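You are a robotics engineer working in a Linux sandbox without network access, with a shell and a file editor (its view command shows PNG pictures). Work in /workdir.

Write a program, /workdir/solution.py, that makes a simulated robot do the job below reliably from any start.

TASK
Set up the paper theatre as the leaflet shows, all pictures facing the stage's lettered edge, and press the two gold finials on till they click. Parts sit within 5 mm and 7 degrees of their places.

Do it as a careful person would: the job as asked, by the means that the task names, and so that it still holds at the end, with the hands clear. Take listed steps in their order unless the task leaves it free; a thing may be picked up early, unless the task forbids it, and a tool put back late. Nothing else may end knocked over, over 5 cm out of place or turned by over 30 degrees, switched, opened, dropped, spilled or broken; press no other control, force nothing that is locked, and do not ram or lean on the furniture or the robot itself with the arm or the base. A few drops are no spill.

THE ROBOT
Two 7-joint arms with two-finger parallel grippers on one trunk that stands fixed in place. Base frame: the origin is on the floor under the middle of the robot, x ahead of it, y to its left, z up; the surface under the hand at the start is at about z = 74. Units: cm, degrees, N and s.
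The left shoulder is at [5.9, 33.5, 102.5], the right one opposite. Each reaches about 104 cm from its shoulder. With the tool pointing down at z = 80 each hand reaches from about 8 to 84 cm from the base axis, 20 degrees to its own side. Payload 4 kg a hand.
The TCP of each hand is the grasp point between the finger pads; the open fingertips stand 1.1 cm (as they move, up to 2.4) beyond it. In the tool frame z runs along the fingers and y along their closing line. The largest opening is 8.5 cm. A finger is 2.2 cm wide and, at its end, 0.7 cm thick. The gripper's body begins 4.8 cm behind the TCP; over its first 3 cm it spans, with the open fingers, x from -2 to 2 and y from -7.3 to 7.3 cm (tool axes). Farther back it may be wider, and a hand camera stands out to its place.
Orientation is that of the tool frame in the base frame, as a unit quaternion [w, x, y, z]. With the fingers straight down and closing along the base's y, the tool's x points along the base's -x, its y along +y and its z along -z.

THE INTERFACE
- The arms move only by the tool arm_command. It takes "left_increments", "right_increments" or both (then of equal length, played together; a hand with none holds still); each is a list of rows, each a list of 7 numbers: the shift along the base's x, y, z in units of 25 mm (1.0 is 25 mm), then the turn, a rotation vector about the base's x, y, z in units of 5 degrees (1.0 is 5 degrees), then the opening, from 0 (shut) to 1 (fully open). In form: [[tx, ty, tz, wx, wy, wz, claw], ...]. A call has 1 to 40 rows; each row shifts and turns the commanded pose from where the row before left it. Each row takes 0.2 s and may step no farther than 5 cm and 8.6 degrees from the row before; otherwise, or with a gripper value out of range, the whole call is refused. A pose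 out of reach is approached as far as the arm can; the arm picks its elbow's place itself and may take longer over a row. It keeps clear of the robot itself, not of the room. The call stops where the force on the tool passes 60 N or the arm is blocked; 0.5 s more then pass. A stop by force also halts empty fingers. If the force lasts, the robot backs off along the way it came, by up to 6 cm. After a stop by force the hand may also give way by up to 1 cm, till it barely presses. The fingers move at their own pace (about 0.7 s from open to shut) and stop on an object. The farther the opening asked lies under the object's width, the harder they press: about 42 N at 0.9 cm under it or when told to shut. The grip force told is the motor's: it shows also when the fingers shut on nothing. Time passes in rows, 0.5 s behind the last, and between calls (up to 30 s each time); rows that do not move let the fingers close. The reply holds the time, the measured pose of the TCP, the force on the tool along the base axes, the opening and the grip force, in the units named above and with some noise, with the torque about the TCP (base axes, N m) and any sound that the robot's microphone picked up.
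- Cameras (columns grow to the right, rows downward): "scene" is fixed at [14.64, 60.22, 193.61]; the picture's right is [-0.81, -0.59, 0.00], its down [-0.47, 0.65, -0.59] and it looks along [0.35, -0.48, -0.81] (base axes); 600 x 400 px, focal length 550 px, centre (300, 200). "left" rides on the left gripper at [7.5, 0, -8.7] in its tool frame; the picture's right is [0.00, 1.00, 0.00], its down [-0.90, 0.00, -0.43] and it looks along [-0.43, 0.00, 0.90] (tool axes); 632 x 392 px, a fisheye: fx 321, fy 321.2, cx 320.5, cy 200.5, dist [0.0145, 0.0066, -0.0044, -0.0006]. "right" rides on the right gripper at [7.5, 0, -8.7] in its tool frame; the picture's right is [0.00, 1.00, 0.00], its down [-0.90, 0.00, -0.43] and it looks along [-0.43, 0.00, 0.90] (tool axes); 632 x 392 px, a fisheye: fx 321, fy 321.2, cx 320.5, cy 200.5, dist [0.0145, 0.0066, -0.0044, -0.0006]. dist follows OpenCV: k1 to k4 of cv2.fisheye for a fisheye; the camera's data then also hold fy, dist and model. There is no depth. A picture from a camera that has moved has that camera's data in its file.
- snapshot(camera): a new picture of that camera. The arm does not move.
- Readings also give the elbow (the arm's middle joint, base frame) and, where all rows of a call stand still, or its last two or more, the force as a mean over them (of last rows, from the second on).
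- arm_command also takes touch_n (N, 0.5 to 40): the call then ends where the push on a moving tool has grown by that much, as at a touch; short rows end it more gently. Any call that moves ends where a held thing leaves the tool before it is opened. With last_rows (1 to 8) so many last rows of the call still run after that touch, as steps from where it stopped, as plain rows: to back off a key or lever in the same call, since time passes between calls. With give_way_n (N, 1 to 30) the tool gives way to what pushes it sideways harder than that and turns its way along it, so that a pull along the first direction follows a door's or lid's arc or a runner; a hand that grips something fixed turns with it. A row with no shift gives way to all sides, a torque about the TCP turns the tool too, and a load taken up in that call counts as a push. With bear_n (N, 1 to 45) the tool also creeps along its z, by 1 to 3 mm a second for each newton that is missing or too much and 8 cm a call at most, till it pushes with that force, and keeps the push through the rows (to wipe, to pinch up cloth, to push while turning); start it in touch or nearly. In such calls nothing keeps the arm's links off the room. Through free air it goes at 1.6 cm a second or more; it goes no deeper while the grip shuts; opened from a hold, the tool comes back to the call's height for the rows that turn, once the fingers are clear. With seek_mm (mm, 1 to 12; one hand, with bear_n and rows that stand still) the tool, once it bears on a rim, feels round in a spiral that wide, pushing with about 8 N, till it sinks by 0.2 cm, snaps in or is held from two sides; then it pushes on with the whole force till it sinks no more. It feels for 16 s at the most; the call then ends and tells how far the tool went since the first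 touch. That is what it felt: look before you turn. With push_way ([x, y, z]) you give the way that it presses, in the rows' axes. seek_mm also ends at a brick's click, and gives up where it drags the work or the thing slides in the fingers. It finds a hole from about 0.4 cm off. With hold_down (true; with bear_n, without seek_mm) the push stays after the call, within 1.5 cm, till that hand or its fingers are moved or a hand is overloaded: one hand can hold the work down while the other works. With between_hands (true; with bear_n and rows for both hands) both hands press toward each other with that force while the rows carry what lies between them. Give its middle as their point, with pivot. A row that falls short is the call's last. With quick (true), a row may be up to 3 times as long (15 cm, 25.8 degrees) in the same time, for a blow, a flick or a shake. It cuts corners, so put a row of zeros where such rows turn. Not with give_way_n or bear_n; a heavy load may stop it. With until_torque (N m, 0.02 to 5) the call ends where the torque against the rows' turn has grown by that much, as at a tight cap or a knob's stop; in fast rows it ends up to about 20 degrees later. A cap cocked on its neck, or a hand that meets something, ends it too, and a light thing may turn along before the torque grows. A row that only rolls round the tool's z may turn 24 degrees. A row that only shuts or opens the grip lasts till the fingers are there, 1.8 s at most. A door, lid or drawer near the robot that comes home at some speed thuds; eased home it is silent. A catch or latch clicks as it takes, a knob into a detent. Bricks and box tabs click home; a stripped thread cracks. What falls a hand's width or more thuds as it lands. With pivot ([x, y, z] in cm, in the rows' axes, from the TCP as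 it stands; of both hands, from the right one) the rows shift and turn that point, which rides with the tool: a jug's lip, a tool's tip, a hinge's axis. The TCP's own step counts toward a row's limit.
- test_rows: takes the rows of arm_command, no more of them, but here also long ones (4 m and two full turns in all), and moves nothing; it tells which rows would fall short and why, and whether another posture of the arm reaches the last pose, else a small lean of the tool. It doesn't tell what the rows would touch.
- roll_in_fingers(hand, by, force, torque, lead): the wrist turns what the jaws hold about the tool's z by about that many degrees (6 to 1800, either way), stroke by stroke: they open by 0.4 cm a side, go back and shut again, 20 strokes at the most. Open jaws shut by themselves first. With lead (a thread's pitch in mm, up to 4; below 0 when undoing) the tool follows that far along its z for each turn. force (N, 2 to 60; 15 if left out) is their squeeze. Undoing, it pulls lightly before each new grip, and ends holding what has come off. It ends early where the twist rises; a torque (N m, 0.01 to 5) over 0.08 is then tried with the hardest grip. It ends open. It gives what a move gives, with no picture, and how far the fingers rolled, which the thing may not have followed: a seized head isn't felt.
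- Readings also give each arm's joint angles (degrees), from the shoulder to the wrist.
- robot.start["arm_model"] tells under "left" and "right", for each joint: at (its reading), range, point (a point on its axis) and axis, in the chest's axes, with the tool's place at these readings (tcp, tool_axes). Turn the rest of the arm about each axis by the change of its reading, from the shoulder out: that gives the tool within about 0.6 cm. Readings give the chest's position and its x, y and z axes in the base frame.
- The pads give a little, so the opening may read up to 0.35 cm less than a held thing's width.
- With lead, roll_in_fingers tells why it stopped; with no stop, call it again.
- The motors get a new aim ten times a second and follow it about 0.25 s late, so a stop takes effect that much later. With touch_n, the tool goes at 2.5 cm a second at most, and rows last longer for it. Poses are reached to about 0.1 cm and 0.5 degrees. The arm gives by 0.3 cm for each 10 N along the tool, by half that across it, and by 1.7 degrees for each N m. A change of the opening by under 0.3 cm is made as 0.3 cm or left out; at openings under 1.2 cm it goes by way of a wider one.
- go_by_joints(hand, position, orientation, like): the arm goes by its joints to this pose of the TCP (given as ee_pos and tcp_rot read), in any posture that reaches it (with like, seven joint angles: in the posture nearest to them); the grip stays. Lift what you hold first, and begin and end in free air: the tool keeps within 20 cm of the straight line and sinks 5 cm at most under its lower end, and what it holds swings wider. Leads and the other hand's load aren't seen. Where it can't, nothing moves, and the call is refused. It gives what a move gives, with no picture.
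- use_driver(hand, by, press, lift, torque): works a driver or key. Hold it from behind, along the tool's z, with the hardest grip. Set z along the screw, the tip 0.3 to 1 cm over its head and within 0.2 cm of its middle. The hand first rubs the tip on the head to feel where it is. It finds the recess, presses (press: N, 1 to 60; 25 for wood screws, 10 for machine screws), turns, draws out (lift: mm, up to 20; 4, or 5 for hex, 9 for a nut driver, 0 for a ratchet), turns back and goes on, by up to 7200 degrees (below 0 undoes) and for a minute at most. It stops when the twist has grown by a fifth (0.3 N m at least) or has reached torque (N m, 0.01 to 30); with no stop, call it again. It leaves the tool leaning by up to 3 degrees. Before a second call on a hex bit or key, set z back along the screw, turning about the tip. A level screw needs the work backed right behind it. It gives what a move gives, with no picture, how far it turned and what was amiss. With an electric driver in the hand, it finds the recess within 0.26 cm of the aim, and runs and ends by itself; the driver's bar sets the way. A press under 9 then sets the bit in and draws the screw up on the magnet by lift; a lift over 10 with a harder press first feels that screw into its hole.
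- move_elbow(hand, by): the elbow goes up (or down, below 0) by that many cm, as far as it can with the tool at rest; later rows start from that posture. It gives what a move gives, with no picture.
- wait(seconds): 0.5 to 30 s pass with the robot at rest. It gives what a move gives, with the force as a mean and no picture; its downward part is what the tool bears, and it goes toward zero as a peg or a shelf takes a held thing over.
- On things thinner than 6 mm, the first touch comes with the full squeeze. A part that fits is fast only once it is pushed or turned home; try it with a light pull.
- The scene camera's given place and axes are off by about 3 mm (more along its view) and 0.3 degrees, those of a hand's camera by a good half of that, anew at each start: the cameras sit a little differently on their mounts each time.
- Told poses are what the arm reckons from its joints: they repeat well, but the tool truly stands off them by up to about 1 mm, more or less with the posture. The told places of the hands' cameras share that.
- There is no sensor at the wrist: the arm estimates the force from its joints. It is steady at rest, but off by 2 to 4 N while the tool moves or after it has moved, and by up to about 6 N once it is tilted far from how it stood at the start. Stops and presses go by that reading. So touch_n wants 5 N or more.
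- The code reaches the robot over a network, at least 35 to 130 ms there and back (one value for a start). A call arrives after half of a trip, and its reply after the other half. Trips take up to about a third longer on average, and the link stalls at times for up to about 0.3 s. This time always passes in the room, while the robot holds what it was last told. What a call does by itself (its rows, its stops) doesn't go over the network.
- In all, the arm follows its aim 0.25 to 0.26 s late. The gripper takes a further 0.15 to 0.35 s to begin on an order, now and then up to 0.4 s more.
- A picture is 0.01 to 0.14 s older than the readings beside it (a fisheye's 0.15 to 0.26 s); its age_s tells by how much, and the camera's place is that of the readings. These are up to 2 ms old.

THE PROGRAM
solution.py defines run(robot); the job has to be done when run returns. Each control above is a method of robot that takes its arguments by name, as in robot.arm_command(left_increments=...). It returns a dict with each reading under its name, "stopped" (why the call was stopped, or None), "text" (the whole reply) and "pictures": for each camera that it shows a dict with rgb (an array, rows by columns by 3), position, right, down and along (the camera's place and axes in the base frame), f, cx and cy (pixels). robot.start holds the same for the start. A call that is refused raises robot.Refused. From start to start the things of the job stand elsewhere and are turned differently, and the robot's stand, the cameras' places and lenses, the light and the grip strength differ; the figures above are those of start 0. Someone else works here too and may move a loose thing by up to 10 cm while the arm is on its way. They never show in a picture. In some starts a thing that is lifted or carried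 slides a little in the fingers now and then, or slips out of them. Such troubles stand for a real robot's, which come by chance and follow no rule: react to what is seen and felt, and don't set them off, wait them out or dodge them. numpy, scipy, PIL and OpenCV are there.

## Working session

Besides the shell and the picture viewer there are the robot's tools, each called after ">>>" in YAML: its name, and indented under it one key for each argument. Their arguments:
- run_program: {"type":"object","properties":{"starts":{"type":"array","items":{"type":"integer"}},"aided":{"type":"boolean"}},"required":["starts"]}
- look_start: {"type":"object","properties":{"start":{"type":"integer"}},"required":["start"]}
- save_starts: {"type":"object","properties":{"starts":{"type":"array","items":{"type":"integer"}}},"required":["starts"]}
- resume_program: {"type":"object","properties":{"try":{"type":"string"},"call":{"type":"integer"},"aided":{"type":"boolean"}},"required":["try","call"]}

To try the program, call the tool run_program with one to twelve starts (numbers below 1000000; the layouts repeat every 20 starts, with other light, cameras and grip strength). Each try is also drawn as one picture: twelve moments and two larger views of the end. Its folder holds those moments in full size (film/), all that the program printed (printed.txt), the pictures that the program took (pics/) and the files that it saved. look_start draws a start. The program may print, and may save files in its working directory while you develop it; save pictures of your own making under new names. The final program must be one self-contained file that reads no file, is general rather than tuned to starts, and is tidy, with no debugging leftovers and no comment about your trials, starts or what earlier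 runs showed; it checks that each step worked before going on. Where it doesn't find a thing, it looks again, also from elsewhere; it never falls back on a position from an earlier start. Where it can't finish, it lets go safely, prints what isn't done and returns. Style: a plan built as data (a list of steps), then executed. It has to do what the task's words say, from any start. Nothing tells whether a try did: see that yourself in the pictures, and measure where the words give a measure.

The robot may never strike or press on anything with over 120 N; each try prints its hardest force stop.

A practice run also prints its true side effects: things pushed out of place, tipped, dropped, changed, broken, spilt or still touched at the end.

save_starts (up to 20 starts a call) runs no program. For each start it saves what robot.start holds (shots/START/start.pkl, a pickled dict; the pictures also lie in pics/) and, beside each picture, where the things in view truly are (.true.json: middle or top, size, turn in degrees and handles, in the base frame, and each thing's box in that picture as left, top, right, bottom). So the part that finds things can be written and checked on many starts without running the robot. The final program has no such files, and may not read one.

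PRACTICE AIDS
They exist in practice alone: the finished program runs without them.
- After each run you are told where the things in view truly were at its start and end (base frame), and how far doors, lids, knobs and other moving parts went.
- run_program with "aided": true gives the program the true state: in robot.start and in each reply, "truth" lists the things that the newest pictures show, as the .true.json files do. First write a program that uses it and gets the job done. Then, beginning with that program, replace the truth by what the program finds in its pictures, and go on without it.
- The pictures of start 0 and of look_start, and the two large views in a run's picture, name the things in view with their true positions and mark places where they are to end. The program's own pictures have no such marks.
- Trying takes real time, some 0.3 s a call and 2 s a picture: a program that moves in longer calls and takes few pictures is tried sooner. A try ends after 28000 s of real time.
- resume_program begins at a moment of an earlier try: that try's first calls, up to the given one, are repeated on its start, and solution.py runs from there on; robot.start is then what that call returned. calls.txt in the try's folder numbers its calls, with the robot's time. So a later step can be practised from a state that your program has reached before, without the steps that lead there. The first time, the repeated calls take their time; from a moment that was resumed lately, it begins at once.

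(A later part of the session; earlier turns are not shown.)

View /workdir/tmp/a.png

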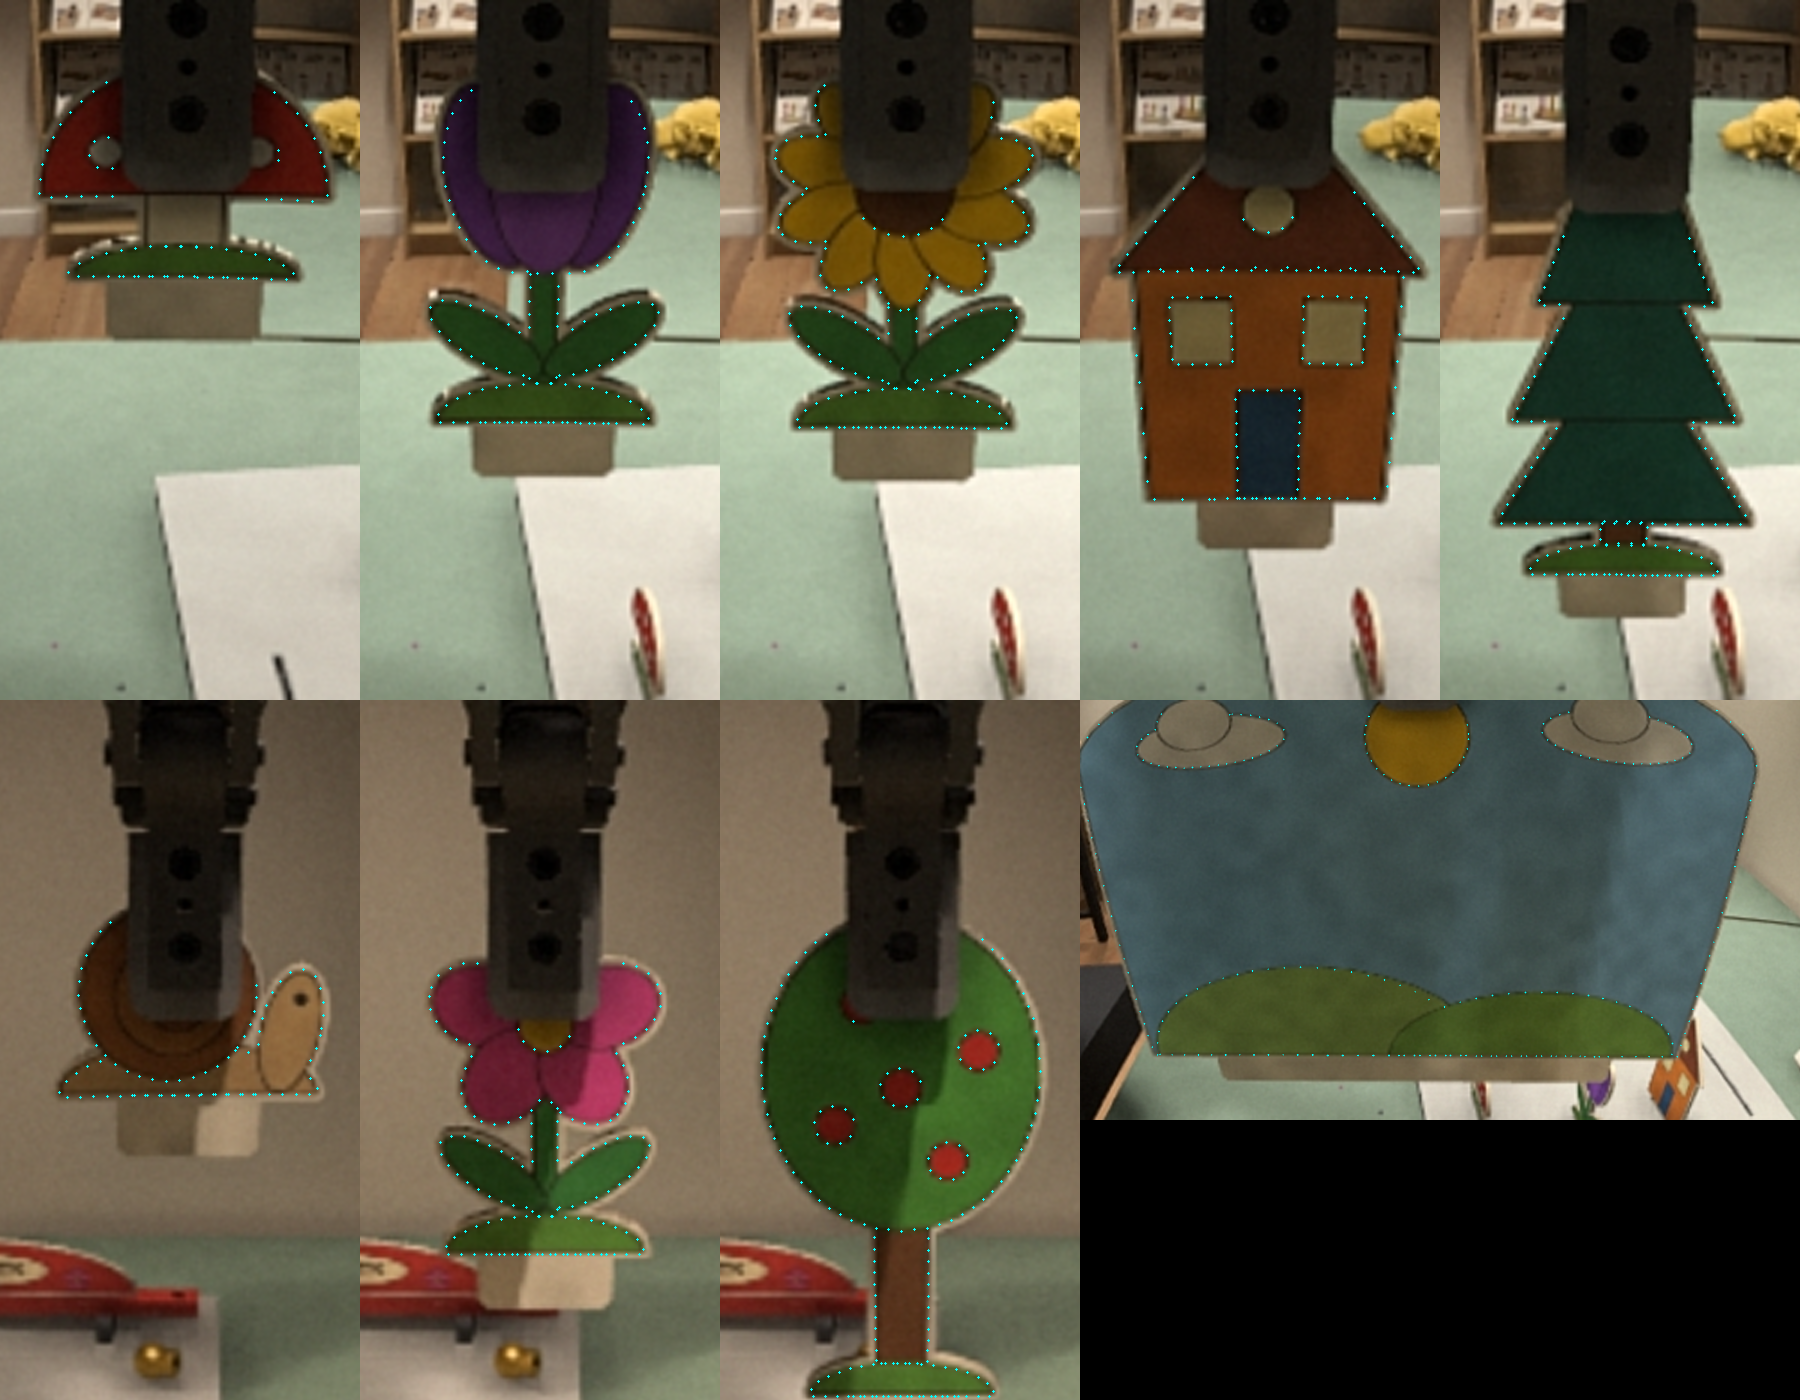

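```bash
cd /workdir && ls && cat src/a_geometry.py src/b_hand.py
```

```text
base.py
cam.py
ex1.py
ex2.py
kin.py
mont.py
pics
runs
shots
solution.py
src
start0
tmp
truth.py
"""Sets up the paper theatre: cut-outs into their slots, then posts, arch and finials.

Lengths are in cm and angles in degrees, in the robot's base frame unless a name says otherwise.
A pose is a 4 x 4 matrix. Every part has its own frame with z up and its picture facing -y.
"""
from collections import namedtuple
from itertools import product

import cv2
import numpy as np
from scipy.optimize import least_squares
from scipy.spatial.transform import Rotation

HANDS = ("left", "right")
OTHER = {"left": "right", "right": "left"}
UP = np.array([0.0, 0.0, 1.0])


class Trouble(Exception):
    """A step can't go on the way it was begun."""


# ---------------------------------------------------------------- geometry

def turn(axis, degrees):
    """The rotation about the x (0), y (1) or z (2) axis, as a pose."""
    c, s = np.cos(np.radians(degrees)), np.sin(np.radians(degrees))
    i, j = (axis + 1) % 3, (axis + 2) % 3
    pose = np.eye(4)
    pose[i, i], pose[i, j], pose[j, i], pose[j, j] = c, -s, s, c
    return pose


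def shift(x=0.0, y=0.0, z=0.0):
    pose = np.eye(4)
    pose[:3, 3] = x, y, z
    return pose


def placed(x, y, z, yaw=0.0):
    return shift(x, y, z) @ turn(2, yaw)


def nudge(six):
    """The pose made of a shift and a rotation vector in degrees."""
    pose = shift(*six[:3])
    pose[:3, :3] = cv2.Rodrigues(np.radians(np.asarray(six[3:], float)))[0]
    return pose


def inverse(pose):
    back = np.eye(4)
    back[:3, :3] = pose[:3, :3].T
    back[:3, 3] = -pose[:3, :3].T @ pose[:3, 3]
    return back


def apply(pose, points):
    return np.asarray(points, float) @ pose[:3, :3].T + pose[:3, 3]


def rotvec(matrix):
    return np.degrees(cv2.Rodrigues(np.ascontiguousarray(matrix[:3, :3]))[0].ravel())


def yaw_of(pose):
    return np.degrees(np.arctan2(pose[1, 0], pose[0, 0]))


def wrap(degrees):
    return (degrees + 180.0) % 360.0 - 180.0


def norm(vectors):
    return np.linalg.norm(vectors, axis=-1)


def unit(vectors):
    return vectors / (norm(vectors)[..., None] + 1e-12)


def gap(one, other):
    """How far two poses lie apart: (cm, degrees)."""
    return norm(one[:3, 3] - other[:3, 3]), norm(rotvec(inverse(one) @ other))


class Boxes:
    """A set of oriented boxes."""

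    def __init__(self, poses=(), halves=()):
        self.poses = np.array(poses, float).reshape(-1, 4, 4)
        self.halves = np.array(halves, float).reshape(-1, 3)

    @classmethod
    def spanning(cls, *spans):
        """Upright boxes from (x0, x1, y0, y1, z0, z1)."""
        spans = np.array(spans, float).reshape(-1, 3, 2)
        return cls([shift(*middle) for middle in spans.mean(2)], np.abs(np.diff(spans)) / 2)

    def __add__(self, other):
        return Boxes(np.concatenate([self.poses, other.poses]), np.concatenate([self.halves, other.halves]))

    def moved(self, pose):
        return Boxes(pose @ self.poses, self.halves)

    def _local(self, points):
        return (points[None] - self.poses[:, None, :3, 3]) @ self.poses[:, :3, :3]

    def distance(self, points):
        """The least distance of any point from any box, below 0 inside."""
        if not len(points) or not len(self.poses):
            return np.inf
        beyond = np.abs(self._local(points)) - self.halves[:, None]
        deepest = beyond.max(2).min()
        return deepest if deepest < 0 else np.sqrt((np.maximum(beyond, 0) ** 2).sum(2).min())

    def hide(self, eye, points, margin=0.15):
        """Which points have a box between them and the eye."""
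        if not len(self.poses):
            return np.zeros(len(points), bool)
        origin = self._local(eye[None])
        way = self._local(points) - origin
        way[np.abs(way) < 1e-9] = 1e-9
        half = self.halves[:, None] + margin
        low, high = (-half - origin) / way, (half - origin) / way
        enter, leave = np.minimum(low, high).max(2), np.maximum(low, high).min(2)
        return ((enter < leave) & (enter > 0) & (enter < 1)).any(0)

    def outline(self, spacing=2.0):
        """Points along the boxes' edges."""
        points = []
        for pose, half in zip(self.poses, self.halves):
            for axis, a, b in product(range(3), (-1, 1), (-1, 1)):
                along = np.linspace(-1, 1, int(2 * half[axis] / spacing) + 2)
                edge = np.roll(np.stack([along, a + 0 * along, b + 0 * along], 1), axis, 1)
                points.append(apply(pose, edge * half))
        return np.concatenate(points)


# ---------------------------------------------------------------- the hand and the arm

DOWN = turn(1, 180)
CAMERA = shift(7.5, 0, -8.7)


def tool_pose(aim):
    """An aim is (x, y, z, yaw, tilt, lean). Tilt swings the tool about its closing line, lean across it."""
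    return shift(*aim[:3]) @ turn(2, aim[3]) @ turn(1, -aim[4]) @ turn(0, aim[5]) @ DOWN


def aim_of(pose, near_yaw=0.0):
    matrix = pose @ DOWN
    return np.array([*pose[:3, 3], near_yaw + wrap(yaw_of(matrix) - near_yaw),
                     np.degrees(np.arcsin(np.clip(matrix[2, 0], -1, 1))), np.degrees(np.arctan2(*matrix[2, 1:3]))])


def finger_swing(opening):
    return np.arcsin((opening / 2 - 0.55) / 5.75)


def fingertip(opening):
    """How far the fingertips stand beyond the TCP."""
    return 2.42 + 5.75 * (np.cos(finger_swing(opening)) - 1)


def strut(start, end, half_width, half_thickness):
    """A box between two points (y, z) of the tool's closing plane."""
    way = np.subtract(end, start)
    pose = shift(0, *(np.add(start, end) / 2)) @ turn(0, np.degrees(np.arctan2(way[1], way[0])))
    return Boxes([pose], [(half_width, norm(way) / 2 + 0.3, half_thickness)])


class Gripper:
    """The bulk of a hand in its tool frame, at one opening."""

    known = {}

    def __init__(self, opening):
        a, tip = opening / 2, fingertip(opening)
        drive = np.radians(40) - finger_swing(opening)
        knuckle = (3.06 + 3.15 * np.cos(drive) + 0.38 * np.sin(drive), -8.3 + 3.15 * np.sin(drive) - 0.38 * np.cos(drive))
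        finger = (Boxes.spanning((-0.85, 0.85, a, a + 0.7, tip - 1, tip), (-1.1, 1.1, a, a + 0.7, tip - 1, tip - 0.25),
                                 (-1.1, 1.1, a, a + 1.35, tip - 3.7, tip - 0.65),
                                 (-1.55, 1.55, a + 0.15, a + 1.7, tip - 5.6, tip - 3.7))
                  + strut((a + 2.55, tip - 5.05), knuckle, 1.4, 0.6)
                  + strut((a + 0.9, tip - 4.4), (1.32, -7.7), 1.95, 0.6) + strut((3.06, -8.3), knuckle, 1.2, 0.7))
        self.fingers = finger + finger.moved(turn(2, 180))
        self.body = Boxes.spanning((-2, 2, -3.5, 3.5, -8, -4.8), (-3.8, 3.8, -4.4, 4.4, -15, -7.8),
                                   (-4.7, 4.7, -4.7, 4.7, -35, -15), (3, 11, -2.6, 2.6, -14, -7),
                                   (0, 9.5, -5, 5, -21, -14))
        self.boxes = self.fingers + self.body
        self.points = self.boxes.outline(2.5)

    @classmethod
    def at(cls, opening):
        opening = round(float(np.clip(opening, 0, 8.5)), 1)
        if opening not in cls.known:
            cls.known[opening] = cls(opening)
        return cls.known[opening]


class Chain:
    """An arm's joints. It follows a tool pose with the least joint motion, as the robot does."""

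    def __init__(self, model, chest):
        self.zero, self.limits = np.radians(model["at"]), np.radians(model["range"])
        self.points, self.axes = apply(chest, model["point"]), unit(np.array(model["axis"]) @ chest[:3, :3].T)
        self.tool = shift(*model["tcp"])
        self.tool[:3, :3] = Rotation.from_matrix(np.array(model["tool_axes"]).T).as_matrix()
        self.tool = chest @ self.tool
        self.cross = np.array([np.cross(np.eye(3), axis) for axis in self.axes])
        self.shoulder = self.points[1]
        self.wrist = apply(inverse(self.tool), self.points[5])
        self.length = norm(self.points[3] - self.points[1]) + norm(self.points[5] - self.points[3])

    def forward(self, joints):
        """The tool's pose, and each joint's place and axis."""
        angles = (joints - self.zero)[:, None, None]
        moves = np.tile(np.eye(4), (7, 1, 1))
        moves[:, :3, :3] += np.sin(angles) * self.cross + (1 - np.cos(angles)) * self.cross @ self.cross
        moves[:, :3, 3] = self.points - (moves[:, :3, :3] @ self.points[..., None])[..., 0]
        for index in range(1, 7):
            moves[index] = moves[index - 1] @ moves[index]
        places = (moves[:, :3, :3] @ self.points[..., None])[..., 0] + moves[:, :3, 3]
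        return moves[6] @ self.tool, places, (moves[:, :3, :3] @ self.axes[..., None])[..., 0]

    def spare(self, pose):
        """How much farther the arm could stretch at this tool pose."""
        return self.length - norm(apply(pose, self.wrist) - self.shoulder)

    def follow(self, joints, pose):
        """The joints after a short move to this pose (None if it isn't reached) and the joints' places."""
        for _ in range(12):
            tool, places, axes = self.forward(joints)
            error = np.concatenate([(pose[:3, 3] - tool[:3, 3]) / 100, np.radians(rotvec(pose @ inverse(tool)))])
            if np.abs(error).max() < 8e-4:
                return joints, places
            arms = (tool[:3, 3] - places) / 100
            jacobian = np.concatenate([axes[:, [1, 2, 0]] * arms[:, [2, 0, 1]] - axes[:, [2, 0, 1]] * arms[:, [1, 2, 0]], axes], 1).T
            change = jacobian.T @ np.linalg.solve(jacobian @ jacobian.T + 2e-5 * np.eye(6), error)
            joints = joints + change * min(1.0, 0.15 / np.abs(change).max())
        return None, places

    def room(self, joints):
        """How many degrees the joints have left, the elbow's stretch apart."""
        left = np.minimum(joints - self.limits[:, 0], self.limits[:, 1] - joints)
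        left[3] = self.limits[3, 1] - joints[3] if joints[3] > self.limits[3, 0] else 0.0
        return np.degrees(left.min())
```

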